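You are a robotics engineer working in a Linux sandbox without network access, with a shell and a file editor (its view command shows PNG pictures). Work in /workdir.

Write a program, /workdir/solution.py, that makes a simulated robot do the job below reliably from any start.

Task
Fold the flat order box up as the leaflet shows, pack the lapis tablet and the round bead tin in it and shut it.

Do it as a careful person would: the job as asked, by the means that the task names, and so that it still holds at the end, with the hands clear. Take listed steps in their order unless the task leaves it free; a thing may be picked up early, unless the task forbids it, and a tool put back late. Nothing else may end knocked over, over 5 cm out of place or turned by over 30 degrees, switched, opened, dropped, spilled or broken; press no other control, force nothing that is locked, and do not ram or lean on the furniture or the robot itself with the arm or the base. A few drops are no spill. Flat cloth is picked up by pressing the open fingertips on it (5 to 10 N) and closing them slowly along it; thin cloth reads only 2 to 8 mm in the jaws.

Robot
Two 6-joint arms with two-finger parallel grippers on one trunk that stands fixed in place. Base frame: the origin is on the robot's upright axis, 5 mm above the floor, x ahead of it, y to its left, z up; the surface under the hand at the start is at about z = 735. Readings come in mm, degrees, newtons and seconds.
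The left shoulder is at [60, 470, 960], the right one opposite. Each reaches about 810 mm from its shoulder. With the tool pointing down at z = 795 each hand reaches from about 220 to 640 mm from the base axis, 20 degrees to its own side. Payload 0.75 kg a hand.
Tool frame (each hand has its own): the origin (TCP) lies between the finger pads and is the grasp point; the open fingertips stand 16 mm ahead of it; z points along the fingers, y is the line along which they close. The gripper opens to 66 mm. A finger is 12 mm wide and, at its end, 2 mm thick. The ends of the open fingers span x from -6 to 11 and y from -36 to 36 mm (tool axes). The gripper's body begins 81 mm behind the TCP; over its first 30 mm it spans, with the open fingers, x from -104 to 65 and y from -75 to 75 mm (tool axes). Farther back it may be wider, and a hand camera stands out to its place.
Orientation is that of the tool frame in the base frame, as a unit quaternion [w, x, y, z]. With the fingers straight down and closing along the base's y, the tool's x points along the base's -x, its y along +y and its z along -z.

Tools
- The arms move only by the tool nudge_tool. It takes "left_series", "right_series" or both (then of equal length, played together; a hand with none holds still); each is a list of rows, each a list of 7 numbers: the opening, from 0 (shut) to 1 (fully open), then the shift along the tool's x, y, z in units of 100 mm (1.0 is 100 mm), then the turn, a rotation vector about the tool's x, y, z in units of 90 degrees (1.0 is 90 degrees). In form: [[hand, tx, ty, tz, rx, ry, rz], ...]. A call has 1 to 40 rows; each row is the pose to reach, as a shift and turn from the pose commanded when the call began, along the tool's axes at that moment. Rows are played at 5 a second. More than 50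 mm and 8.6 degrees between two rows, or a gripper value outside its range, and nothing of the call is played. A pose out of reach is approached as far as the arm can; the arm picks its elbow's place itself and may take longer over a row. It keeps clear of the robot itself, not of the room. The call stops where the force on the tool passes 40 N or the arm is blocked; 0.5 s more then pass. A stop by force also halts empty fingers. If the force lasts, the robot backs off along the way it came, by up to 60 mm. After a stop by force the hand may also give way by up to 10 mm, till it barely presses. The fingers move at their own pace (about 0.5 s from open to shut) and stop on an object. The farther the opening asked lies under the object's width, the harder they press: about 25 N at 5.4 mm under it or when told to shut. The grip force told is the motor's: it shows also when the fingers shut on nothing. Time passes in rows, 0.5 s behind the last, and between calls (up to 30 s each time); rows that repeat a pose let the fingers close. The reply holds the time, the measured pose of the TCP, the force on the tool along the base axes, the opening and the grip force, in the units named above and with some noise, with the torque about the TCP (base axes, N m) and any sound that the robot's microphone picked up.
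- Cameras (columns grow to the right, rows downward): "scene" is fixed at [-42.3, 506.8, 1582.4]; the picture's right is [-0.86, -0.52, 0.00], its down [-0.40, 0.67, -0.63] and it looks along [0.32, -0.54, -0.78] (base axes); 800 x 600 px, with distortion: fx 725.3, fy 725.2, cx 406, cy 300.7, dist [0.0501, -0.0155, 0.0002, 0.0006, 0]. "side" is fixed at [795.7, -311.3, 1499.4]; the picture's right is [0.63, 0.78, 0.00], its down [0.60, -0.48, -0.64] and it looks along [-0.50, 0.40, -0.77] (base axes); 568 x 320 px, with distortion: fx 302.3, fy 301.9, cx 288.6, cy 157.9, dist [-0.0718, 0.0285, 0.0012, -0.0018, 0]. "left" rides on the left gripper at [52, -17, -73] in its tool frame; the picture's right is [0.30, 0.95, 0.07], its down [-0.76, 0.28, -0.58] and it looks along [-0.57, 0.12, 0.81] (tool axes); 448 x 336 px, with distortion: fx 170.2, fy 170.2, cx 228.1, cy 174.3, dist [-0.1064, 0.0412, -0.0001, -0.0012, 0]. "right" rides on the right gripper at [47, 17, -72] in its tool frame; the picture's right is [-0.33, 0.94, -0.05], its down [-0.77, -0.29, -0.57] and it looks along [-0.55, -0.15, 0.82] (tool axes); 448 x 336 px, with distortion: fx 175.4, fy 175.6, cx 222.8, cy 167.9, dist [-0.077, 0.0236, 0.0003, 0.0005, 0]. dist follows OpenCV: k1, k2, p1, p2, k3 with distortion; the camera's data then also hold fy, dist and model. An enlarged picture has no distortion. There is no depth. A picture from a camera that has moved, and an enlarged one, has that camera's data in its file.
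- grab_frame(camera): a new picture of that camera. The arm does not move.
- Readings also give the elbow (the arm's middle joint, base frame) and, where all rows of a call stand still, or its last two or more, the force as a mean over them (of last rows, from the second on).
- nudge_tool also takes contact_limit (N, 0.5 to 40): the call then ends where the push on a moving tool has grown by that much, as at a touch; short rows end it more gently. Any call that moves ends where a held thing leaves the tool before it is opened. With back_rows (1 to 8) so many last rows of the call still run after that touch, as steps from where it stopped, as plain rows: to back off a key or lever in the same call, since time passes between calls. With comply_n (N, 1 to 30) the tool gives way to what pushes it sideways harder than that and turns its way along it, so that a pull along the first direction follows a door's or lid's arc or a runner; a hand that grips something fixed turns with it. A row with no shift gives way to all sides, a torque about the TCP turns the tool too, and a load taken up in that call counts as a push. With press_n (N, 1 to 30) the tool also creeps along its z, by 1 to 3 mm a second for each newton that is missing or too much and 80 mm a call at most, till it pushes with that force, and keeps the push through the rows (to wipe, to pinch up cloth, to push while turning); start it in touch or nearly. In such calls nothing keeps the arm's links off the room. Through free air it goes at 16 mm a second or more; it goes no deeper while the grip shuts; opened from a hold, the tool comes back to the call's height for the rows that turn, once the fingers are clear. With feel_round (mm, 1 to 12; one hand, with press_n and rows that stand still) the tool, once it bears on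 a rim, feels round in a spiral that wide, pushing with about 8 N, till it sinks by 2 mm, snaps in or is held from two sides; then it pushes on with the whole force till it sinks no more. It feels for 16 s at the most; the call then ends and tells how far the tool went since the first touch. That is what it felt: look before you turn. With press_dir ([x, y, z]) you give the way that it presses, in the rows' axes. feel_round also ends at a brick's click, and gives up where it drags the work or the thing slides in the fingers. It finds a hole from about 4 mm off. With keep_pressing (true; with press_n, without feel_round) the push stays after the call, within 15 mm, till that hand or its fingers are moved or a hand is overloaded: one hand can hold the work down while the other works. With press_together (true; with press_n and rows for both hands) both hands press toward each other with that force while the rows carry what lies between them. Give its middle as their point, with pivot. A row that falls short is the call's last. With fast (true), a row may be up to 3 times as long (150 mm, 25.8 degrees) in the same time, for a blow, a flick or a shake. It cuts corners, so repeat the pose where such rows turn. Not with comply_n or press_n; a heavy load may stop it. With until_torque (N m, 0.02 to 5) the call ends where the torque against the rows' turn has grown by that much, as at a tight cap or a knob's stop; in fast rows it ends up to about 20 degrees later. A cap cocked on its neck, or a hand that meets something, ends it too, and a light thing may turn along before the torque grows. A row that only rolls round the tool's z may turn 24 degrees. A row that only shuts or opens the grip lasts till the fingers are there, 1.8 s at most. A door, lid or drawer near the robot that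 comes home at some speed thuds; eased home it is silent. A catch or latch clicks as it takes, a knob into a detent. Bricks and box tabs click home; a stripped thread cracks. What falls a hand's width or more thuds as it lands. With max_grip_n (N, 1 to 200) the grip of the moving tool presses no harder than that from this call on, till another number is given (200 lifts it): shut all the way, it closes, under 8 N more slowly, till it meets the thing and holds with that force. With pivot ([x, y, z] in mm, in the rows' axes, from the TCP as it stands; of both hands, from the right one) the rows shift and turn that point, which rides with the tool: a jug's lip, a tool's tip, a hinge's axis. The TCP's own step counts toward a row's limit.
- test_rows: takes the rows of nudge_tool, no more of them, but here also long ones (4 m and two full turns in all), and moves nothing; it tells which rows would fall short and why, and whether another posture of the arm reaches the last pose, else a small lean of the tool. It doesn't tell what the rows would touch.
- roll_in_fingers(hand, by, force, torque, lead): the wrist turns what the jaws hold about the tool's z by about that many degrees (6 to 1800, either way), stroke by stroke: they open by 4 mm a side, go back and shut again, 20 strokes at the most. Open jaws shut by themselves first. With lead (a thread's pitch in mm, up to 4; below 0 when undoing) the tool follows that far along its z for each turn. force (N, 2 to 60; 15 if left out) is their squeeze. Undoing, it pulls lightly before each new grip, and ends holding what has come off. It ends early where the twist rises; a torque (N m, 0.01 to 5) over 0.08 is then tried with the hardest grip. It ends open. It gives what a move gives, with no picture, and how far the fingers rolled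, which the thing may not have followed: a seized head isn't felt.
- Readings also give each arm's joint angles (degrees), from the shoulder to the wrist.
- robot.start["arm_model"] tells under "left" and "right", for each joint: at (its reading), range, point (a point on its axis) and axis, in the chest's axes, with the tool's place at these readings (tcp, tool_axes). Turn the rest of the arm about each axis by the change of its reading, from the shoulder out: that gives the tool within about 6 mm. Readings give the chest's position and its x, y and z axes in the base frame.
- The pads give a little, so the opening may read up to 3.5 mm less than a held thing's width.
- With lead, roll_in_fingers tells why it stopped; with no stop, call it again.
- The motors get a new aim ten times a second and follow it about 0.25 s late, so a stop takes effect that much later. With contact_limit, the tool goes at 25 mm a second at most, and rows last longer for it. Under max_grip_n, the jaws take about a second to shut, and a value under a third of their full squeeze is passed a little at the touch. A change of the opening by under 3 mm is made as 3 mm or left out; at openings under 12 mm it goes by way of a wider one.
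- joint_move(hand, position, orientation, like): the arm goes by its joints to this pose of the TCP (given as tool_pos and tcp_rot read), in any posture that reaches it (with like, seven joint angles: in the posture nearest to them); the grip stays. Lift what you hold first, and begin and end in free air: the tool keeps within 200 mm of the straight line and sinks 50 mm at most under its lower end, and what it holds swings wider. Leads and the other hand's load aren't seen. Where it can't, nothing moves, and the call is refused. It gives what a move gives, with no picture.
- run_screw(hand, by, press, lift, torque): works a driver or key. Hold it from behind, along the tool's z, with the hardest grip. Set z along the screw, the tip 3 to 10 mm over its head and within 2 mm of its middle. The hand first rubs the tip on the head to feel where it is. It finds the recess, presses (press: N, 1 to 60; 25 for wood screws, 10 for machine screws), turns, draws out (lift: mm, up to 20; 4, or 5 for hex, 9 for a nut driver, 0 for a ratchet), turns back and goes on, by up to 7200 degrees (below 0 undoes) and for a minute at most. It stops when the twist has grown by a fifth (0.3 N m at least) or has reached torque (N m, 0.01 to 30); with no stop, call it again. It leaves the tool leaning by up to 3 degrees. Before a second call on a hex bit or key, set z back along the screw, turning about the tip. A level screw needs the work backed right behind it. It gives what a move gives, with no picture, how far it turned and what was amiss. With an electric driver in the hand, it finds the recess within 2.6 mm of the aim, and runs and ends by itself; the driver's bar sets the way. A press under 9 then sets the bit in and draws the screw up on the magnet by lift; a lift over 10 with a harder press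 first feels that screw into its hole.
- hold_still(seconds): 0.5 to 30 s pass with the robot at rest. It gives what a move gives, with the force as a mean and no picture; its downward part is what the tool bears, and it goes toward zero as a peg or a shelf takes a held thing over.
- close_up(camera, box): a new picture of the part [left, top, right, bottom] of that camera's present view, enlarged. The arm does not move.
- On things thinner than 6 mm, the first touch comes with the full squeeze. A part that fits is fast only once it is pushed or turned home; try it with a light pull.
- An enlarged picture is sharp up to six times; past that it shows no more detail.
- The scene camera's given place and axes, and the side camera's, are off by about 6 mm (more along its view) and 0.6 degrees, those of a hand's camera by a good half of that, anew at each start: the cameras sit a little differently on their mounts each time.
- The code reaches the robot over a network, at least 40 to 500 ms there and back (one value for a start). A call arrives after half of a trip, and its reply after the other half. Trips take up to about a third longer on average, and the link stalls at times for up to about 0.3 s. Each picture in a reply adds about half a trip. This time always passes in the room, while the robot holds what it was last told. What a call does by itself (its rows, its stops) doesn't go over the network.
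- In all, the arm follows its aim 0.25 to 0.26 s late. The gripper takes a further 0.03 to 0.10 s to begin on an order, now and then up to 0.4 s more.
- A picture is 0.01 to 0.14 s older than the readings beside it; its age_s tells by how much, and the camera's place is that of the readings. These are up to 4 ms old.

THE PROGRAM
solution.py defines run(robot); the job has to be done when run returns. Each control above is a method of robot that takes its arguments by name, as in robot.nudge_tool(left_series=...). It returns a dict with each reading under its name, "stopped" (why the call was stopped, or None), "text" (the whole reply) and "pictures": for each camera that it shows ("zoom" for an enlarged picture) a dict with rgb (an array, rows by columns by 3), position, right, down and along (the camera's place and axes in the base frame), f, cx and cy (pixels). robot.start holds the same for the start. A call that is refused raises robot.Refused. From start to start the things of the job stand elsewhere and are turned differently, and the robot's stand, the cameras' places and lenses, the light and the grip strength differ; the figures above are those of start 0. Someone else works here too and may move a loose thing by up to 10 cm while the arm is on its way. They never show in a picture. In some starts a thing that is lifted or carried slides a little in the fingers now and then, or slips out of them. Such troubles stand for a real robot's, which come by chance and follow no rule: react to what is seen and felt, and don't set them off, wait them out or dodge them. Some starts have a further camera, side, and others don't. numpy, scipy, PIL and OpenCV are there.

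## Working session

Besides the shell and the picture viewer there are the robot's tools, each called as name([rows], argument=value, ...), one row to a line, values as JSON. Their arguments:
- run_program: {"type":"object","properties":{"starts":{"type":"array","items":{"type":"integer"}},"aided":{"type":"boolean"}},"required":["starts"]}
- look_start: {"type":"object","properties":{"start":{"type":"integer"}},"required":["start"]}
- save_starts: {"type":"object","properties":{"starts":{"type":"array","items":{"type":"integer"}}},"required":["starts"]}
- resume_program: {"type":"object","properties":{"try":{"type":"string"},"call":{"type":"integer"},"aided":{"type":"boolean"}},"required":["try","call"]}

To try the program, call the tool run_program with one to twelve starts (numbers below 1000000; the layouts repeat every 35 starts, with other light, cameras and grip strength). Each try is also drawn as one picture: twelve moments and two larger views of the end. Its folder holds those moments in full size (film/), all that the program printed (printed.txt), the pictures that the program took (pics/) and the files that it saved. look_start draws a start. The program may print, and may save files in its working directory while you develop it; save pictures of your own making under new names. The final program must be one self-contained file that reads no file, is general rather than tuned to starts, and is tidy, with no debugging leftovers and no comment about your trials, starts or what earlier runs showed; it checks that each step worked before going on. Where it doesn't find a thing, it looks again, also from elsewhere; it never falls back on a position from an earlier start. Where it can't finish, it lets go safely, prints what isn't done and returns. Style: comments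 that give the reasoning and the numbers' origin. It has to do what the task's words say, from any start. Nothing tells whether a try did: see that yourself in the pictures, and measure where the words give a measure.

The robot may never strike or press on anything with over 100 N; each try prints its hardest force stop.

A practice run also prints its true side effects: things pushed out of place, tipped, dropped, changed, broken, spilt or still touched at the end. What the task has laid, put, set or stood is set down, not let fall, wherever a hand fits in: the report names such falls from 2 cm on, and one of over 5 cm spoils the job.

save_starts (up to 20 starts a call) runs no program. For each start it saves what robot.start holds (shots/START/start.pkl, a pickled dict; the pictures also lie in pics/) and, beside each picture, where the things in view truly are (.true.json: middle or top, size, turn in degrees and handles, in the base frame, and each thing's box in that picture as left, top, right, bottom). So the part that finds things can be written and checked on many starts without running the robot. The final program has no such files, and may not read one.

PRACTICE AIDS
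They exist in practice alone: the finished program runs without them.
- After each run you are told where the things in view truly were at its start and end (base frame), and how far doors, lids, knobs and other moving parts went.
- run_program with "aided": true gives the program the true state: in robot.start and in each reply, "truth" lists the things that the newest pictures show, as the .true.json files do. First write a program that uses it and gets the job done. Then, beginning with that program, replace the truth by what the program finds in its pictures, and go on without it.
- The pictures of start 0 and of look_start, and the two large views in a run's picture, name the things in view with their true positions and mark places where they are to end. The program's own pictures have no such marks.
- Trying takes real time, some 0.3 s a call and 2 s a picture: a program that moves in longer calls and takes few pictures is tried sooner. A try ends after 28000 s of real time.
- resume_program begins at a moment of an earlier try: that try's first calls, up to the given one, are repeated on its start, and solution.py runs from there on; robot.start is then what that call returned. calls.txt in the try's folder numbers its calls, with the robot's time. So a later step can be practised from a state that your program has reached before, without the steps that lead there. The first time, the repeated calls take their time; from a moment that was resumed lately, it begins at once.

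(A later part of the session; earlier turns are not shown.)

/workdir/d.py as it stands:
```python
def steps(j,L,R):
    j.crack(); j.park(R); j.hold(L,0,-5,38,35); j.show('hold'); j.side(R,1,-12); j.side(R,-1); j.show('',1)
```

View /workdir/tmp/m.jpg

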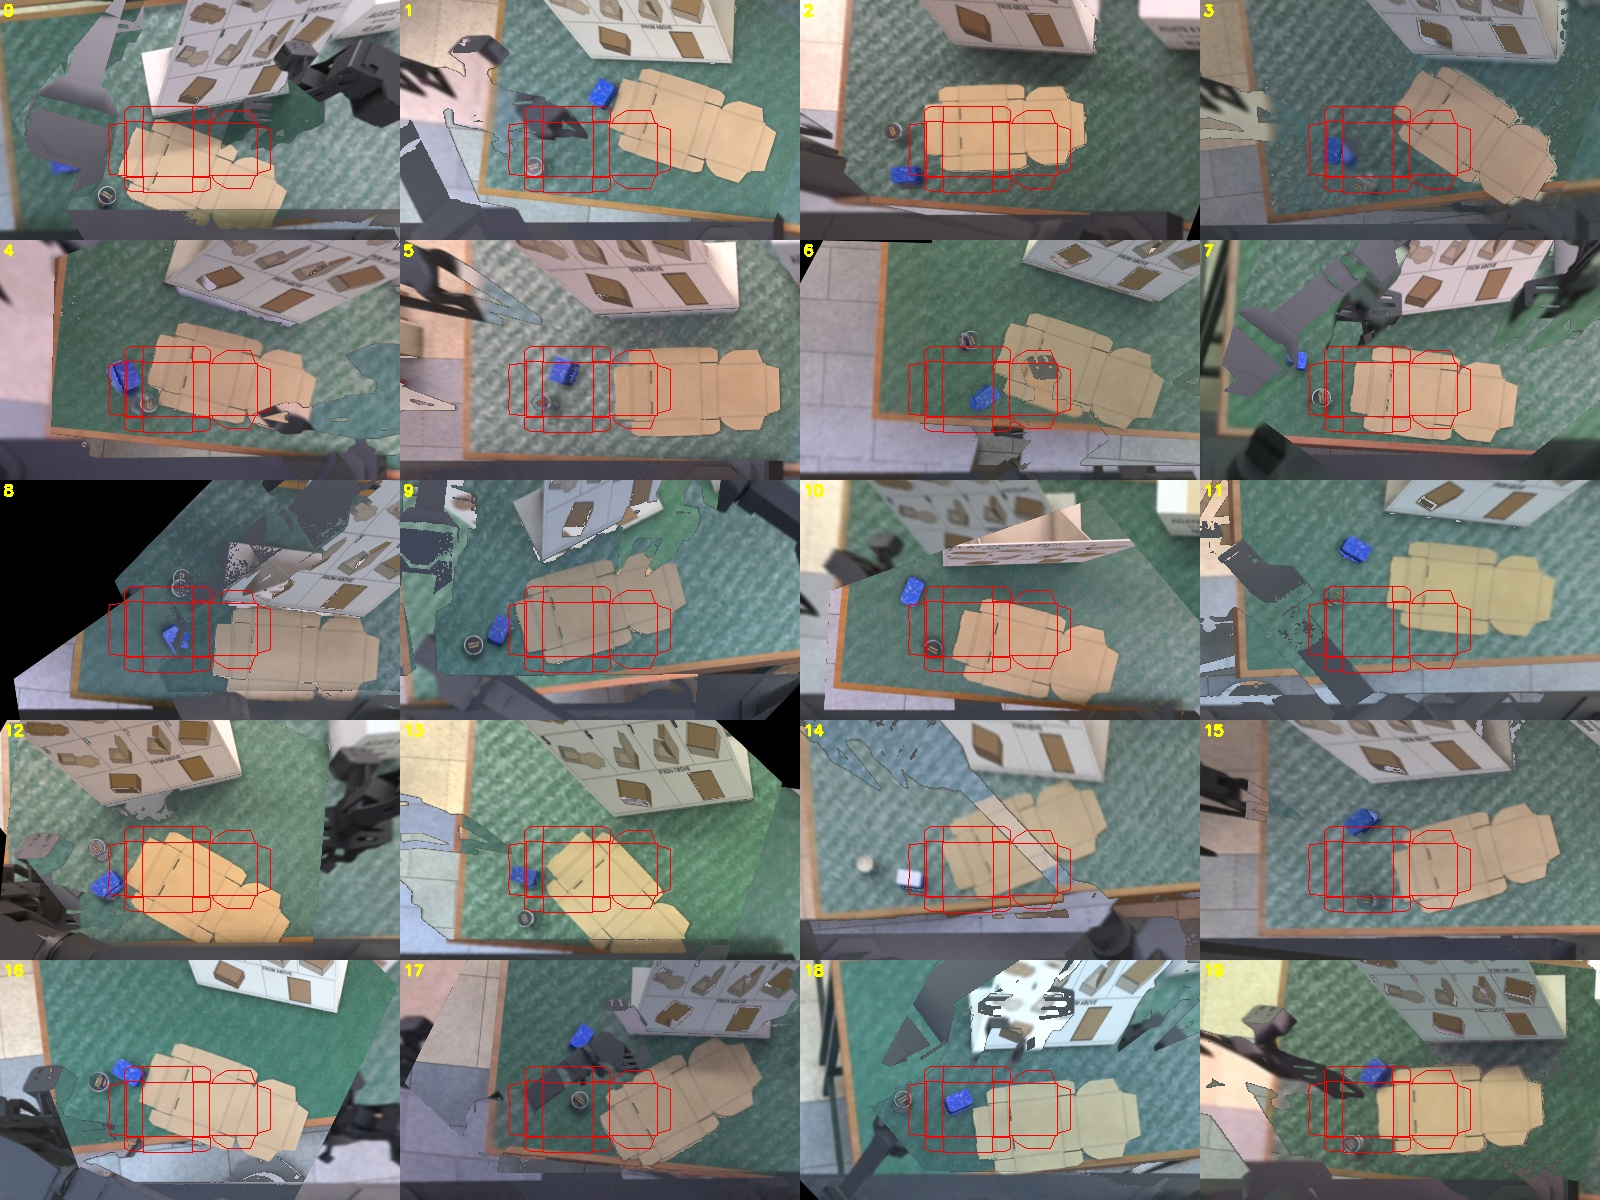

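```bash
cd /workdir && wc -l src/* p2.py d.py fake.py && cat mk.sh last.sh
```

```text
   95 src/10_geometry.py
   38 src/15_hand.py
  229 src/20_arm.py
   93 src/30_box.py
  241 src/35_vision.py
   42 src/dev.py
  107 p2.py
    2 d.py
   36 fake.py
  883 total
cat src/[123]*.py src/dev.py cal7.py p2.py d.py > solution.py
#!/bin/bash
# last.sh [cols w count] : print last run and montage of zooms
d=$(ls -d runs/* | tail -1); echo $d; cat $d/out.txt | tail -${N:-0}; f=$(ls $d/pics/*${P:-zoom}.png 2>/dev/null | tail -${3:-12})
if [ -n "$f" ]; then python3 mont.py tmp/m.jpg ${1:-3} ${2:-600} $f; else python3 -c "import cv2,numpy;cv2.imwrite('tmp/m.jpg',numpy.zeros((8,8)))"; fi
```

```bash
cd /workdir && cat src/10_geometry.py src/15_hand.py src/20_arm.py
```

```text
from collections import namedtuple

import cv2
import numpy as np
from numpy.linalg import inv, norm
from scipy.optimize import least_squares
from scipy.spatial.transform import Rotation


class Trouble(Exception):
    """A step could not be brought off."""


# ---------------------------------------------------------------- geometry

X, Y, Z = np.eye(3)


def unit(v):
    v = np.asarray(v, float)
    return v / norm(v)


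def sin(deg):
    return np.sin(np.radians(deg))


def cos(deg):
    return np.cos(np.radians(deg))


def rx(a):
    return np.array([[1, 0, 0], [0, cos(a), -sin(a)], [0, sin(a), cos(a)]])


def ry(a):
    return np.array([[cos(a), 0, sin(a)], [0, 1, 0], [-sin(a), 0, cos(a)]])


def rz(a):
    return np.array([[cos(a), -sin(a), 0], [sin(a), cos(a), 0], [0, 0, 1]])


def about(axis, deg):
    return Rotation.from_rotvec(unit(axis) * deg, degrees=True).as_matrix()


def heading(v):
    return np.degrees(np.arctan2(v[1], v[0]))


def wrap(deg):
    return (deg + 180) % 360 - 180


def pose(place=(0, 0, 0), axes=np.eye(3)):
    T = np.eye(4)
    T[:3, :3], T[:3, 3] = axes, place
    return T


def apply(T, points):
    return np.asarray(points, float) @ T[:3, :3].T + T[:3, 3]


def small(v):
    """The pose of a shift (mm) and a rotation vector (degrees)."""
    return pose(v[:3], cv2.Rodrigues(np.radians(np.asarray(v[3:6], float)))[0])


def between(A, B):
    """The shift and turn that lead from pose A to pose B, in A's axes."""
    D = inv(A) @ B
    return np.r_[D[:3, 3], Rotation.from_matrix(D[:3, :3]).as_rotvec(degrees=True)]


def aim(along, closing):
    """Tool axes with the fingers pointing `along`, closing as nearly along `closing` as can be."""
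    z = unit(along)
    y = unit(closing - z * np.dot(z, closing))
    return np.column_stack([np.cross(y, z), y, z])


def robust_fit(misses, doubt, values, rounds=4):
    """Least squares in which a miss beyond 1 counts less and less, and each value is expected
    within its `doubt` of zero. Gives the values and their covariance."""
    for _ in range(rounds):
        now = misses(values)
        slopes = np.array([misses(values + step) - now for step in np.diag(doubt) / 1000]) * 1000
        weighted = slopes / (1 + now ** 2)
        covariance = inv(weighted @ slopes.T + np.eye(len(doubt)))
        values = values - doubt * (covariance @ (weighted @ now + values / doubt))
    return values, covariance * np.outer(doubt, doubt)


def block(x, y, z, step=8):
    """Points on the faces of a box that spans these three ranges."""
    grids = [np.linspace(*r, int(abs(r[1] - r[0]) / step) + 2) for r in (x, y, z)]
    points = np.stack(np.meshgrid(*grids, indexing="ij"), -1)
    inner = np.zeros(points.shape[:3], bool)
    inner[1:-1, 1:-1, 1:-1] = True
    return points[~inner]


# A finger is a wedge, 9.7 by 2 mm at its tip. Per mm back from there, its half width, its
# thickness and the gap at its inner face grow by this much, and its middle drifts by this much
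# along the tool's x (measured in pictures of it).
FINGER_WIDENS, FINGER_THICKENS, FINGER_GAP, FINGER_DRIFT = .275, .34, .09, -.075


def on_finger(side, opening, across, through, back):
    """A finger's point, `across` its width (-1 to 1) and `through` its thickness (0 to 1)."""
    grown = np.minimum(back, 65)
    y = opening / 2 + FINGER_GAP * grown + through * (2 + FINGER_THICKENS * grown)
    return np.stack([across * (4.85 + FINGER_WIDENS * grown) + FINGER_DRIFT * grown, side * y, -back], -1)


def finger(side, opening):
    across, through, back = block((-1, 1), (0, 1), (0, 5.5), .5).T
    return on_finger(side, opening, across, through, 16 * back)


def hand_parts(opening, side):
    """The convex parts of a hand as points, from the fingertips (measured in pictures of it)."""
    return [finger(1, opening), finger(-1, opening),
            block((-37, 29), (-77, 77), (-104, -88)),                       # rail
            block((-42, 16), (-35, 35), (-145, -104)),                      # motor
            block((-28, 20), (-26, 26), (-216, -145)),                      # wrist
            block((-114, -59), (-28, 28), (-150, -112)),                    # housing on the back
            block((-59, -42), (-15, 15), (-150, -125)),                     # and its bracket
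            block((16, 62), (-17 * side - 10, -17 * side + 10), (-112, -88))]  # hand camera


# ---------------------------------------------------------------- the arms

TIP = pose([4, 0, 16])      # every pose in this program is that of the fingertips, not the TCP
OPEN = 66.0
# Link lengths, from the joint points in arm_model: the upper arm is cranked 60 by 300.
UPPER, CRANK = np.hypot(60, 300), np.degrees(np.arctan2(60, 300))
FOREARM, HAND = 300.0, 200.0
TOOL_AT_ZERO = np.array([[0, 0, 1.], [0, 1, 0], [-1, 0, 0]])
# A joint rests off its command by SAG degrees per N m of weight, give or take the PLAY that
# friction holds it in (measured as reading minus command; the rest is learnt while moving).
SAG = np.array([.26, .175, .11, .55, .43, 1.6])
PLAY = np.array([.21, .6, .48, .2, .27, .25])
PLAY_PER_NM = np.array([0, .07, 0, 0, 0, 0])

# A point of a path: the fingertips' pose, the opening (None keeps it) and a force to bear on with.
Step = namedtuple("Step", "pose grip push", defaults=(None, np.zeros(3)))


class Arm:
    """One arm's kinematics, with the errors between command, reading and true pose."""

    def __init__(self, name, start):
        model = start["arm_model"][name]
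        self.name = name
        self.side = 1 if name == "left" else -1
        self.shoulder = np.add(model["point"][1], [0, 0, start["chest position"][2]])
        self.limits = np.delete(model["range"], 2, 0)
        self.offset = np.zeros(6)       # true joint angle minus reading
        self.flex = np.zeros(6)         # more of that, per N m of weight
        self.mount = np.eye(4)          # the hand camera, seen from the fingertips
        self.way = np.zeros(6)          # which way each joint last turned, -1 to 1
        self.learnt = np.zeros((2, 6))  # what SAG and PLAY miss, turning down and turning up
        self.update(start)
        self.command = self.read
        self.sent = self.q
        self.goal = self.tip
        self.grip = self.width
        self.push = np.zeros(3)
        self.free = True

    def update(self, reply):
        w, *xyz = reply[self.name + "_tcp_rot"]
        axes = Rotation.from_quat([*xyz, w]).as_matrix()
        self.read = pose(reply[self.name + "_tool_pos"], axes) @ TIP
        # The pose is steadier than the angles told; these only pick the wrist's posture.
        told = np.delete(reply[self.name + "_joint angles"], 2)
        told[[0, 3, 5]] *= -self.side
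        self.q = self.solve(self.read, told)
        self.width = reply[self.name + "_grip_width"]
        self.force = np.array(reply[self.name + "_wrist_force"])

    def chain(self, q):
        """Fingertip pose, elbow, wrist and the six joint axes."""
        waist = rz(q[0])
        elbow = self.shoulder + waist @ ry(q[1] + CRANK) @ Z * UPPER
        fore = waist @ ry(q[1] + q[2] - 90) @ rx(q[3])
        wrist = elbow + fore[:, 0] * FOREARM
        hand = fore @ ry(q[4]) @ rx(q[5])
        axes = np.array([Z, waist[:, 1], waist[:, 1], fore[:, 0], fore[:, 1], hand[:, 0]])
        return pose(wrist + hand[:, 0] * HAND, hand @ TOOL_AT_ZERO) @ TIP, elbow, wrist, axes

    def forward(self, q):
        return self.chain(q)[0]

    def solve(self, T, like=None):
        """Joint angles for a pose; out of reach, those of the stretched arm."""
        w = apply(T, -TIP[:3, 3] - HAND * Z) - self.shoulder
        d = np.clip(norm(w), 50, UPPER + FOREARM - .01)
        q0 = heading(w)
        q1 = heading([w[2], norm(w[:2])]) - CRANK - np.degrees(
            np.arccos((UPPER ** 2 + d * d - FOREARM ** 2) / (2 * UPPER * d)))
        q2 = CRANK + np.degrees(np.arccos((d * d - UPPER ** 2 - FOREARM ** 2) / (2 * UPPER * FOREARM)))
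        W = (rz(q0) @ ry(q1 + q2 - 90)).T @ T[:3, :3] @ TOOL_AT_ZERO.T
        q = np.array([q0, q1, q2, heading([-W[2, 0], W[1, 0]]),
                      np.degrees(np.arccos(np.clip(W[0, 0], -1, 1))), heading([W[0, 2], W[0, 1]])])
        flipped = wrap(q * [1, 1, 1, 1, -1, 1] + [0, 0, 0, 180, 0, 180])
        if like is not None and abs(flipped - like).sum() < abs(q - like).sum():
            return flipped
        return q

    def slack(self, q):
        """Degrees left to the nearest joint limit, or to an elbow too straight to steer."""
        return min((q - self.limits[:, 0]).min(), (self.limits[:, 1] - q).min(), q[2] - CRANK - 10)

    def weight(self, q):
        """Torque of the links' weight on each joint, N m (rough masses: only its shape matters)."""
        T, elbow, wrist, axes = self.chain(q)
        places = np.array([self.shoulder, self.shoulder, elbow, wrist, wrist, wrist])
        torque = np.zeros(6)
        for kg, centre, borne_by in ((.8, .3 * self.shoulder + .7 * elbow, 2), (.75, (elbow + wrist) / 2, 3),
                                     (.9, apply(T, [-16, 0, -136]), 6)):
            lever = (centre - places) / 1000
            torque[:borne_by] += (9.81 * kg * (lever[:, 0] * axes[:, 1] - lever[:, 1] * axes[:, 0]))[:borne_by]
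        return torque

    def torque(self, q, force):
        """Joint torques, N m, that make the fingertips bear on with this force."""
        T, elbow, wrist, axes = self.chain(q)
        places = np.array([self.shoulder, self.shoulder, elbow, wrist, wrist, wrist])
        return (np.cross(T[:3, 3] - places, force) * axes).sum(1) / 1000

    def true_pose(self, q):
        return self.forward(q + self.offset + self.flex * self.weight(q))

    @property
    def tip(self):
        return self.true_pose(self.q)

    def reading_for(self, T, like=None):
        q = self.solve(T, like)
        return q - self.offset - self.flex * self.weight(q)

    def lag(self, q, way):
        """Reading minus command for joints that came to rest turning that way."""
        load = self.weight(q)
        learnt = (self.learnt[0] * (1 - way) + self.learnt[1] * (1 + way)) / 2
        return SAG * load - way * (PLAY + PLAY_PER_NM * abs(load)) + learnt

    def learn(self, rate):
        miss = np.clip(self.q - self.sent - self.lag(self.q, self.way), -.6, .6)
        self.learnt[0] += rate * miss * (self.way < -.9)
        self.learnt[1] += rate * miss * (self.way > .9)
        self.learnt = np.clip(self.learnt, -1.5, 1.5)


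class Arms:
    """Moves both arms through true fingertip poses, ahead of their sag and friction."""

    def __init__(self, robot):
        self.robot = robot
        self.left, self.right = self.both = Arm("left", robot.start), Arm("right", robot.start)
        self.reply = robot.start

    def call(self, tool, **arguments):
        self.reply = getattr(self.robot, tool)(**arguments)
        for arm in self.both:
            arm.update(self.reply)
        return self.reply

    def swing(self, arm, T):
        """Go by the joints, through free air. This also tells us the command anew."""
        q = arm.reading_for(T)
        way = np.sign(q - arm.q)
        sent = q - arm.lag(q, way)
        tcp = arm.forward(sent) @ inv(TIP)
        like = np.insert(sent, 2, 0)
        like[[0, 4, 6]] *= -arm.side
        self.call("joint_move", hand=arm.name, position=tcp[:3, 3].tolist(), like=like.tolist(),
                  orientation=np.roll(Rotation.from_matrix(tcp[:3, :3]).as_quat(), 1).tolist())
        arm.way, arm.sent, arm.command, arm.goal = way, sent, tcp @ TIP, T

    def move(self, paths, speed=120, free=True, rest=0, **options):
        """Follow {arm: [Step or pose, ...]} at `speed` mm/s; lists of equal length go in step.
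        `free` says that the hands end in the air, so the joints' lag can be learnt from them."""
        legs = {arm: [p if isinstance(p, Step) else Step(p) for p in (path if isinstance(path, list) else [path])]
                for arm, path in paths.items()}
        rows = {arm: [] for arm in legs}
        state = {arm: (Step(arm.goal, arm.grip, arm.push), arm.way,
                       arm.q if arm.free else arm.reading_for(arm.goal, arm.q)) for arm in legs}
        for k in range(max(map(len, legs.values()))):
            ends = {arm: leg[min(k, len(leg) - 1)] for arm, leg in legs.items()}
            spans = {arm: between(state[arm][0].pose, ends[arm].pose) for arm in legs}
            # Five rows a second. A degree of turn counts as 4 mm, what it moves the wrist by,
            # and a newton as 1 mm, what the arm gives under it.
            length = max(max(norm(s[:3]), 4 * norm(s[3:]), norm(ends[arm].push - state[arm][0].push))
                         for arm, s in spans.items())
            count = int(length * 5 / speed + .9) or 1
            for arm, end in ends.items():
                begin, way, q = state[arm]
                end = end._replace(grip=begin.grip) if end.grip is None else end
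                for t in np.arange(1, count + 1) / count:
                    before, q = q, arm.reading_for(begin.pose @ small(spans[arm] * t), q)
                    if arm.slack(q) < 2:
                        raise Trouble(f"the {arm.name} arm cannot reach {q.round()}")
                    way = np.clip(way + (q - before) / .04, -1, 1)
                    push = begin.push + (end.push - begin.push) * t
                    extra = SAG * arm.torque(q, push) if push.any() else 0
                    if end.push.any():
                        way = way * np.minimum(1, abs(q - before) / .02)   # at rest, friction needs no help
                    rows[arm].append((q - arm.lag(q, way) + extra, begin.grip + (end.grip - begin.grip) * t))
                state[arm] = end, way, q
        for arm in legs:
            rows[arm] += rows[arm][-1:] * rest
            (arm.goal, arm.grip, arm.push), arm.way, _ = state[arm]
            arm.free = free
        done = self.play(rows, options)
        if done and free:
            for arm in legs:
                arm.learn(.5)
        return done

    def play(self, rows, options):
        """Send joint-space rows as nudges, halving any that pass 50 mm or 8.6 degrees."""
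        arms = list(rows)
        todo = [[(arm.forward(q), grip) for arm, (q, grip) in zip(arms, row)] for row in zip(*rows.values())]
        while todo:
            series, last = [], [arm.command for arm in arms]
            while todo and len(series) < 40:
                steps = [between(A, B) for A, (B, _) in zip(last, todo[0])]
                if any(norm(s[:3]) > 49 or norm(s[3:]) > 8.3 for s in steps):
                    todo.insert(0, [(A @ small(s / 2), g) for A, s, (_, g) in zip(last, steps, todo[0])])
                    continue
                series.append(todo.pop(0))
                last = [T for T, _ in series[-1]]
                if any(norm(between(arm.command, T)[3:]) > 120 for arm, T in zip(arms, last)):
                    break
            scale = np.repeat([100., 90.], 3)
            reply = self.call("nudge_tool", **options, **{
                arm.name + "_series": [[row[i][1] / OPEN, *(between(arm.command, row[i][0]) / scale).tolist()]
                                       for row in series] for i, arm in enumerate(arms)})
            for arm, T in zip(arms, last):
                arm.command, arm.sent = T, arm.solve(T, arm.q)
            if "short by" in reply["text"]:
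                raise Trouble("a row fell short")
            if reply["stopped"]:
                for arm in self.both:
                    arm.sent = arm.q - arm.lag(arm.q, 0 * arm.way)
                    arm.command, arm.goal, arm.push = arm.forward(arm.sent), arm.tip, np.zeros(3)
                return False
        return True

    def settle(self, arm, within=1.0):
        """Repeat the goal until the fingertips read that near to it."""
        for _ in range(4):
            if norm(between(arm.tip, arm.goal)[:3]) < within:
                break
            self.move({arm: arm.goal})
```

```bash
cd /workdir && cat src/30_box.py src/35_vision.py src/dev.py
```

```text
# ---------------------------------------------------------------- the box

# The blank as it lies flat, in mm from the middle of its floor, measured in pictures of it:
# y runs to the front wall, x to the far side, z up from the table.
CARD = 3.0
SIDE_X, EAR_Y, FRONT_Y, BACK_Y, WING_X = 81.5, 73.3, 76.5, -76.7, 77.0      # creases
WALL = 48.0
LID_Y, FLAP_Y = BACK_Y - WALL, -267.9
FRONT_END, BACK_END = 177.5, -307.0
EAR_IN, EAR_OUT = 84.5, 127.3
SIDES = {-1: "near", 1: "far"}

# `out` points from the crease at `hinge` out over the panel.
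Panel = namedtuple("Panel", "parent hinge out outline")


def mirrored(*half):
    return np.array(half + tuple((-x, y) for x, y in half[::-1]), np.float32)


def make_panels():
    panels = {
        "floor": Panel(None, 0 * Y, Y, mirrored((SIDE_X, BACK_Y), (SIDE_X, FRONT_Y))),
        "front wall": Panel("floor", FRONT_Y * Y, Y, mirrored((82.6, FRONT_Y), (82.6, 124.6))),
        "wall top": Panel("front wall", 124.6 * Y, Y, mirrored((78.3, 124.6), (78.3, 131.4))),
        "inner wall": Panel("wall top", 131.4 * Y, Y, mirrored(
            (78.3, 131.4), (75.5, FRONT_END), (62, FRONT_END), (60, 180.5), (29, 180.5), (27, FRONT_END))),
        "back wall": Panel("floor", BACK_Y * Y, -Y, mirrored((81.3, LID_Y), (81.3, BACK_Y))),
        "lid": Panel("back wall", LID_Y * Y, -Y, mirrored((77.3, FLAP_Y), (77.3, LID_Y))),
        "flap": Panel("lid", FLAP_Y * Y, -Y, mirrored((60.5, BACK_END), (72, FLAP_Y)))}
    for k, name in SIDES.items():
        def shape(*corners):
            return (np.array(corners) * [k, 1])[::k].astype(np.float32)

        panels[name + " side"] = Panel("floor", k * SIDE_X * X, k * X, shape(
            (SIDE_X, -EAR_Y), (129.3, -EAR_Y), (129.3, EAR_Y), (SIDE_X, EAR_Y)))
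        panels[name + " front ear"] = Panel(name + " side", EAR_Y * Y, Y, shape(
            (EAR_IN, EAR_Y), (EAR_OUT, EAR_Y), (EAR_OUT, 113.6), (117.3, 133), (EAR_IN, 133)))
        panels[name + " back ear"] = Panel(name + " side", -EAR_Y * Y, -Y, shape(
            (EAR_IN, -127.6), (117.5, -127.6), (EAR_OUT, -108), (EAR_OUT, -EAR_Y), (EAR_IN, -EAR_Y)))
        panels[name + " wing"] = Panel("lid", k * WING_X * X, k * X, shape(
            (WING_X, -260), (117, -245), (117, -174), (109, -158), (101, -146), (93, -137), (85, -132),
            (WING_X, -131)))
    return panels


PANELS = make_panels()


def rim(outline, step=4):
    """Points along an anticlockwise outline, clear of its corners, and its outward normals there."""
    points, normals = [], []
    for a, b in zip(outline, np.roll(outline, -1, 0)):
        length, along = norm(b - a), unit(b - a)
        for t in np.linspace(2.5, length - 2.5, int((length - 3) / step)):
            points.append([*a + along * t, CARD / 2])
            normals.append([along[1], -along[0], 0])
    return np.array(points), np.array(normals)


RIMS = {name: rim(panel.outline) for name, panel in PANELS.items()}


def creased(name, angle):
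    """How a fold of `angle` degrees moves a panel against its parent."""
    panel = PANELS[name]
    hinge = panel.hinge + CARD / 2 * Z
    turn = rx(angle * panel.out[1]) if panel.out[1] else ry(-angle * panel.out[0])
    return pose(hinge - turn @ hinge, turn)


class Box:
    """Where the box stands and how far each crease is folded."""

    def __init__(self, frame, angles=None):
        self.frame = frame
        self.angles = dict(angles or dict.fromkeys(PANELS, 0.0))

    def folded(self, changes):
        return Box(self.frame, {**self.angles, **changes})

    def moved(self, x, y, turn, z=0.0):
        return Box(self.frame @ pose([x, y, z], rz(turn)), self.angles)

    def places(self):
        """For each panel, the pose that takes its flat coordinates into the base frame."""
        places = {None: self.frame}
        for name, panel in PANELS.items():
            places[name] = places[panel.parent] @ creased(name, self.angles[name])
        del places[None]
        return places


# ---------------------------------------------------------------- pictures


class View:
    """A picture and the camera that took it."""

    def __init__(self, picture, arm=None):
        self.rgb = cv2.GaussianBlur(picture["rgb"].astype(np.float32), (0, 0), .7) + 8
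        self.focal = np.array([picture["f"], picture.get("fy", picture["f"])])
        self.centre = np.array([picture["cx"], picture["cy"]])
        self.dist = np.zeros(5) if picture.get("dist") is None else picture["dist"]
        self.size = np.array(self.rgb.shape[1::-1])
        axes = np.column_stack([picture["right"], picture["down"], picture["along"]])
        self.pose = pose(picture["position"], Rotation.from_matrix(axes).as_matrix())
        self.arm = arm
        if arm:
            self.q, self.opening, self.pose = arm.q, arm.width, arm.tip @ arm.mount

    def pixels(self, points, camera=None):
        p = apply(inv(self.pose if camera is None else camera), points)
        x, y = (np.clip(p[..., i] / np.maximum(p[..., 2], 1), -3, 3) for i in (0, 1))
        k1, k2, p1, p2, k3 = self.dist
        r2 = x * x + y * y
        bent = np.minimum(r2, 1.5 * norm(self.centre / self.focal) ** 2)   # the model holds in view only
        scale = 1 + bent * (k1 + bent * (k2 + bent * k3))
        return self.centre + self.focal * np.stack([x * scale + 2 * p1 * x * y + p2 * (r2 + 2 * x * x),
                                                    y * scale + 2 * p2 * x * y + p1 * (r2 + 2 * y * y)], -1)

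    def colours(self, pixels):
        """Red, green and blue at these pixels; outside the picture a neutral black."""
        found = cv2.remap(self.rgb, pixels.astype(np.float32).reshape(len(pixels), -1, 2), None,
                          cv2.INTER_LINEAR, borderValue=(1, 1, 1))
        return np.moveaxis(found.reshape(*pixels.shape[:-1], 3), -1, 0)

    def across(self, points, along, outward):
        """Pixels of points on edges that run `along`, and the picture's normals of these edges."""
        at = self.pixels(points)
        normals = (self.pixels(points + along) - at)[:, ::-1] * [1, -1]
        normals /= norm(normals, axis=1, keepdims=True) + 1e-9
        return at, normals * np.sign((normals * (self.pixels(points + outward) - at)).sum(1, keepdims=True))

    def find_edges(self, at, normals, reach, judge):
        """Search `reach` pixels along the normals for the sharpest step that `judge` accepts."""
        steps = np.arange(-reach - 3, reach + 3.1, .5)
        rgb = self.colours(at[:, None] + normals[:, None] * steps[:, None])
        slope = abs(rgb[:2, :, 5:-7] - rgb[:2, :, 7:-5]).sum(0)
        merit = slope * judge(rgb[:, :, :-12], rgb[:, :, 12:]) * (np.minimum(rgb[0, :, :-12], rgb[0, :, 12:]) > 8)
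        rows, best = np.arange(len(at)), merit.argmax(1).clip(1, slope.shape[1] - 2)
        before, peak, after = (slope[rows, best + i] for i in (-1, 0, 1))
        shift = steps[6:-6][best] + np.clip((after - before) / (4 * peak - 2 * before - 2 * after + 1e-6), -1, 1) / 2
        return at + normals * shift[:, None], merit[rows, best] > 14


def warmth(rgb):
    """Above zero for card and below it for the green mat; they differ by 0.3 or more in any light."""
    return np.log(rgb[0] / np.sqrt(rgb[1] * rgb[2]))


def card_on_mat(inside, outside):
    return (warmth(inside) > np.maximum(warmth(outside) + .2, .03)) & (outside[1] > 1.05 * outside[0])


def finger_on_anything(inside, outside):
    return (inside.max(0) < 110) & (outside[1] > 1.4 * inside[1])


def slab(name):
    outline = PANELS[name].outline
    return [np.column_stack([outline, np.full(len(outline), z)]) for z in (0, CARD)]


def paint(size, polygons):
    mask = np.zeros(size[::-1], np.uint8)
    for polygon in polygons:
        cv2.fillPoly(mask, [np.round(polygon * 16).astype(np.int32)], 1, shift=4)
    return mask


def box_mask(view, box):
    return paint(view.size, [view.pixels(apply(T, face)) for name, T in box.places().items() for face in slab(name)])


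def lookup(mask, pixels):
    at = np.clip(np.round(pixels).astype(int), 0, np.array(mask.shape[1::-1]) - 1)
    return mask[at[..., 1], at[..., 0]]


class Outline:
    """Edges found in a picture, and the points of a model that belong on them."""

    def __init__(self, view, places):
        self.view, self.places, self.points = view, places, {}
        self.found, self.normals = np.zeros((2, 0, 2))

    def search(self, name, points, at, normals, reach, judge):
        if len(points):
            found, good = self.view.find_edges(at, normals, reach, judge)
            self.points[name] = points[good]
            self.found, self.normals = np.vstack([self.found, found[good]]), np.vstack([self.normals, normals[good]])

    def misses(self, places=None, camera=None):
        """Pixels by which the model would miss the edges from these places or this camera."""
        places = places or self.places
        points = np.vstack([np.zeros((0, 3))] + [apply(places[name], p) for name, p in self.points.items()])
        return ((self.view.pixels(points, camera) - self.found) * self.normals).sum(1)


def box_outline(view, box, reach):
    """Where the box's edges stand against the mat."""
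    outline, mask = Outline(view, box.places()), box_mask(view, box)
    for name, T in outline.places.items():
        points, out = RIMS[name]
        sight = apply(inv(T), view.pose[:3, 3]) - points
        # Of a cut edge's two borders, the outline is the one between a seen and an unseen face.
        face = -np.sign((sight * out).sum(1) * sight[:, 2])[:, None] * Z
        points = points + face * CARD / 2
        at, normals = view.across(apply(T, points), np.cross(out, Z) @ T[:3, :3].T, (out + face) @ T[:3, :3].T)
        bare = lookup(mask, at + 3 * normals) + lookup(mask, at + 5 * normals) == 0
        bare &= ((at > 4) & (at < view.size - 5)).all(1)
        outline.search(name, points[bare], at[bare], normals[bare], reach, card_on_mat)
    return outline


def finger_outline(view, reach):
    """Where the ends of its own fingers show in a hand camera whose pose is told from them."""
    edges = []
    for side in (1, -1):
        flats = [0, -side, -FINGER_GAP], [0, side, FINGER_GAP + FINGER_THICKENS]
        for v, flat in enumerate(flats):
            edges += [(on_finger(side, view.opening, u, v, 0), X, flat, Z) for u in np.linspace(-.7, .7, 5)]
            for u in (1, -1):
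                edge = on_finger(side, view.opening, u, v, np.arange(3, 22, 2))
                edges += [(point, edge[1] - edge[0], flat, [u, 0, FINGER_WIDENS + u * FINGER_DRIFT]) for point in edge]
    points, along, one, other = np.array(edges).transpose(1, 0, 2)
    sight = view.pose[:3, 3] - points
    bare = (sight * one).sum(1) * (sight * other).sum(1) < 0
    outline = Outline(view, {"hand": np.eye(4)})
    outline.search("hand", points[bare], *view.across(points[bare], along[bare], (one + other)[bare]),
                   reach, finger_on_anything)
    return outline


def fit_camera(view, outline_within, reaches=(16, 8, 4, 2), doubt=(20, 4)):
    """Move the view's camera, by about `doubt` mm and degrees at most, until an outline fits.
    Gives the number of edge points that agree and the covariance of the camera's pose."""
    first = view.pose
    shift = np.zeros(6)
    for reach in reaches:
        outline = outline_within(reach)
        shift, covariance = robust_fit(lambda v: outline.misses(camera=first @ small(v)) * 4 / reach,
                                       np.repeat(doubt, 3), shift)
        view.pose = first @ small(shift)
    return (abs(outline.misses()) < .7).sum(), covariance


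# The table as seen from above, in cells of 5 mm, over all that the arms can reach.
CELL, CORNER = 5, np.array([0, -800])
CELLS = np.stack(np.meshgrid(np.arange(0, 900, CELL), np.arange(0, 1500, CELL)), -1) + CORNER


def cell_of(points):
    return (np.asarray(points)[..., :2] - CORNER) / CELL


def from_above(view, height, cells=CELLS):
    return view.colours(view.pixels(np.dstack([cells, np.full(cells.shape[:2], height)])))


def find_box(view, height, angles=None):
    """The best place for the box's shape in a picture, with card inside it and mat around it,
    for either way round. Each comes with a score between 0 and 1."""
    rgb = from_above(view, height)
    card = ((warmth(rgb) > .05) & (rgb[0] > 110)).astype(np.float32)
    mat = ((rgb[1] > 1.09 * rgb[0]) & (rgb[1] > 55)).astype(np.float32)
    found = []
    for turn in range(-90, 270, 5):
        shape = Box(pose(axes=rz(turn)), angles)
        inside = paint((141, 141), [apply(T, slab(name)[0])[:, :2] / CELL + 70 for name, T in shape.places().items()])
        ring = cv2.dilate(inside, np.ones((9, 9))) - inside
        score = cv2.filter2D(card - mat, -1, inside / inside.sum(), borderType=cv2.BORDER_CONSTANT)
        score *= cv2.filter2D(mat, -1, ring / ring.sum(), borderType=cv2.BORDER_CONSTANT)
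        found.append((score.max(), Box(pose([*CELLS.reshape(-1, 2)[score.argmax()], height], rz(turn)), angles)))
    return [max(half, key=lambda scored: scored[0]) for half in (found[:36], found[36:])]


# ---------------------------------------------------------------- calibration

# A hand camera's pose as measured against the blank while it lay in its place number `lie`,
# or, with no `lie`, against its own fingers.
Sighting = namedtuple("Sighting", "arm q lie camera weight")

# How far each error may be expected to go: joint offsets, flex per N m, the camera's mount.
ERROR_SIZES = np.array([2, 2, 2, 2, 2, 2, .01, .08, .25, 1, 1, 1, 3, 3, 4, .5, .5, .5])
# What the errors leave unexplained at the fingertips, in mm and degrees.
ARM_SCATTER, FINGER_SCATTER = np.repeat([.6, .15], 3), np.repeat([.2, 1.], 3)


class Calibration:
    """Finds the errors of the arms' readings, with the flat blank as the target."""

    def __init__(self, arms, start):
        self.arms, self.sightings, self.lies = arms, [], []
        for arm in arms:
            arm.mount = inv(arm.read) @ View(start["pictures"][arm.name]).pose
        self.mounts = [arm.mount for arm in arms]
        self.errors = np.zeros((2, len(ERROR_SIZES)))

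    def add(self, view, target, covariance):
        """Note a fitted view of the blank in frame `target`, or of the fingers if that is None."""
        lever = inv(view.arm.mount)[:3, 3]
        to_camera = np.block([[np.eye(3), np.cross(np.eye(3), np.radians(lever))], [np.zeros((3, 3)), np.eye(3)]])
        scatter = to_camera * (FINGER_SCATTER if target is None else ARM_SCATTER)
        weight = inv(np.linalg.cholesky(covariance + scatter @ scatter.T))
        if target is None:
            self.sightings.append(Sighting(view.arm, view.q, None, view.pose, weight))
        else:
            self.sightings.append(Sighting(view.arm, view.q, len(self.lies) - 1, inv(target) @ view.pose, weight))

    def solve(self):
        """Set the arms' errors to fit all sightings; gives the blank's present frame."""
        def adopt(values):
            self.errors = values[:self.errors.size].reshape(2, -1)
            for arm, mount, errors in zip(self.arms, self.mounts, self.errors * ERROR_SIZES):
                arm.offset, arm.flex, arm.mount = errors[:6], errors[6:12], mount @ small(errors[12:])
            height, *lies = values[self.errors.size:]
            self.lies = [pose([x, y, height], rz(turn)) for x, y, turn in np.reshape(lies, (-1, 3))]

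        def misses(values):
            adopt(values)
            return np.concatenate([self.errors.ravel()] + [s.weight @ between(
                s.camera, s.arm.mount if s.lie is None else inv(self.lies[s.lie]) @ s.arm.true_pose(s.q) @ s.arm.mount)
                for s in self.sightings])

        first = np.r_[self.errors.ravel(), self.lies[-1][2, 3],
                      np.ravel([[*T[:2, 3], heading(T[:, 0])] for T in self.lies])]
        fit = least_squares(lambda change: misses(first + change), 0 * first, diff_step=None, loss="soft_l1",
                            f_scale=2, max_nfev=30, ftol=1e-4)
        self.misses = misses(first + fit.x)[self.errors.size:].reshape(-1, 6)
        return self.lies[-1]


import pickle
np.set_printoptions(precision=1,suppress=True,linewidth=220)
SHORT={'right side':'Rs','left side':'Ls','right front ear':'Rf','left front ear':'Lf','right back ear':'Rb','left back ear':'Lb','front wall':'F','wall top':'T','inner wall':'I','back wall':'Bk','lid':'Lid','right lid wing':'Rw','left lid wing':'Lw','lid flap':'Fl'}
class Spy:
    """dev wrapper: logs all calls"""
    def __init__(s,robot):
        s.r=robot; s.start=robot.start; s.Refused=robot.Refused; s.log=[]; s.n=0; s.T={n:{'now':0} for n in SHORT.values()}; s.seen=set(); s.eat('start',{},robot.start)
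    def eat(s,name,k,r):
        d={a:b for a,b in r.items() if a!='pictures'}; d['pics']={c:{a:b for a,b in p.items() if a!='rgb'} for c,p in r.get('pictures',{}).items()}
        d['call']=name; d['n']=s.n; s.log.append(d); s.t=r.get('time_s',getattr(s,'t',0))
        if r.get('truth'):
            s.seen=set()
            for t in r['truth']:
                n=t['name'].replace('flat order box','').strip() or 'B'; n=SHORT.get(n,n); s.T[n]=t; s.seen.add(n)
        odd=[l for l in r.get('text','').split('\n') if l and not l.startswith(('stops so','time_s','left_','right_','chest','left joints','right joints'))]
        if odd and name not in('grab_frame','close_up'): print('  #',s.n,name,r.get('stopped'),'|'.join(odd)[:300])
    def __getattr__(s,name):
        def f(**k):
            r=getattr(s.r,name)(**k); s.n+=1; s.eat(name,k,r); return r
        return f
    def save(s): pickle.dump(s.log,open('log.pkl','wb'))
    def state(s):
        if 'B' not in s.T: return ''
        b=s.T['B']; return f"B{[int(v) for v in b['centre']]} {wrap(b['yaw']-180):.0f} t{b.get('tilt',0):.0f} "+' '.join(f"{n}{s.T[n]['now']:.0f}" for n in SHORT.values() if n in s.seen and abs(s.T[n]['now'])>.6)
    def zoom(s,p,size=400,cam='scene'):
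        c=s.cams[cam]; q=np.asarray(p)-c['position']; z=q@c['along']; u=c['f']*q@c['right']/z+c['cx']; v=c['f']*q@c['down']/z+c['cy']; w=size/2*c['f']/z; H,W=c['shape']
        return s.close_up(camera=cam,box=[int(max(0,u-w)),int(max(0,v-w*.75)),int(min(W,u+w)),int(min(H,v+w*.75))])
    def frame(s,z):
        P=[];Q=[]
        for n,k,p in(('B','centre',(0,0)),('Rs','pivot',(-81.5,0)),('Ls','pivot',(81.5,0)),('F','pivot',(0,76.5)),('Bk','pivot',(0,-76.7)),('T','pivot',(0,124.6)),('Lid','pivot',(0,-124.7)),('Fl','pivot',(0,-267.9))):
            if n not in s.seen: continue
            if n=='T': p=(0,76.5+48.1*cos(s.T['F']['now']))
            if n=='Lid': p=(0,-76.7-48*cos(s.T['Bk']['now']))
            if n=='Fl': p=(0,-76.7-48*cos(s.T['Bk']['now'])-143.2*cos(s.T['Bk']['now']+s.T['Lid']['now']))
            P.append(complex(*p)); Q.append(complex(*s.T[n][k][:2]))
        P=np.array(P);Q=np.array(Q); w=((Q-Q.mean())*np.conj(P-P.mean())).sum(); w/=abs(w); c=Q.mean()-w*P.mean()
        return pose([c.real,c.imag,z],rz(np.degrees(np.angle(w))))
def cams_of(start): return {n:{**{k:v for k,v in c.items() if k!='rgb'},'shape':c['rgb'].shape[:2]} for n,c in start['pictures'].items()}

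import builtins
_out=open('out.txt','w')
def print(*a,**k): builtins.print(*a,**k,file=_out,flush=True)
```

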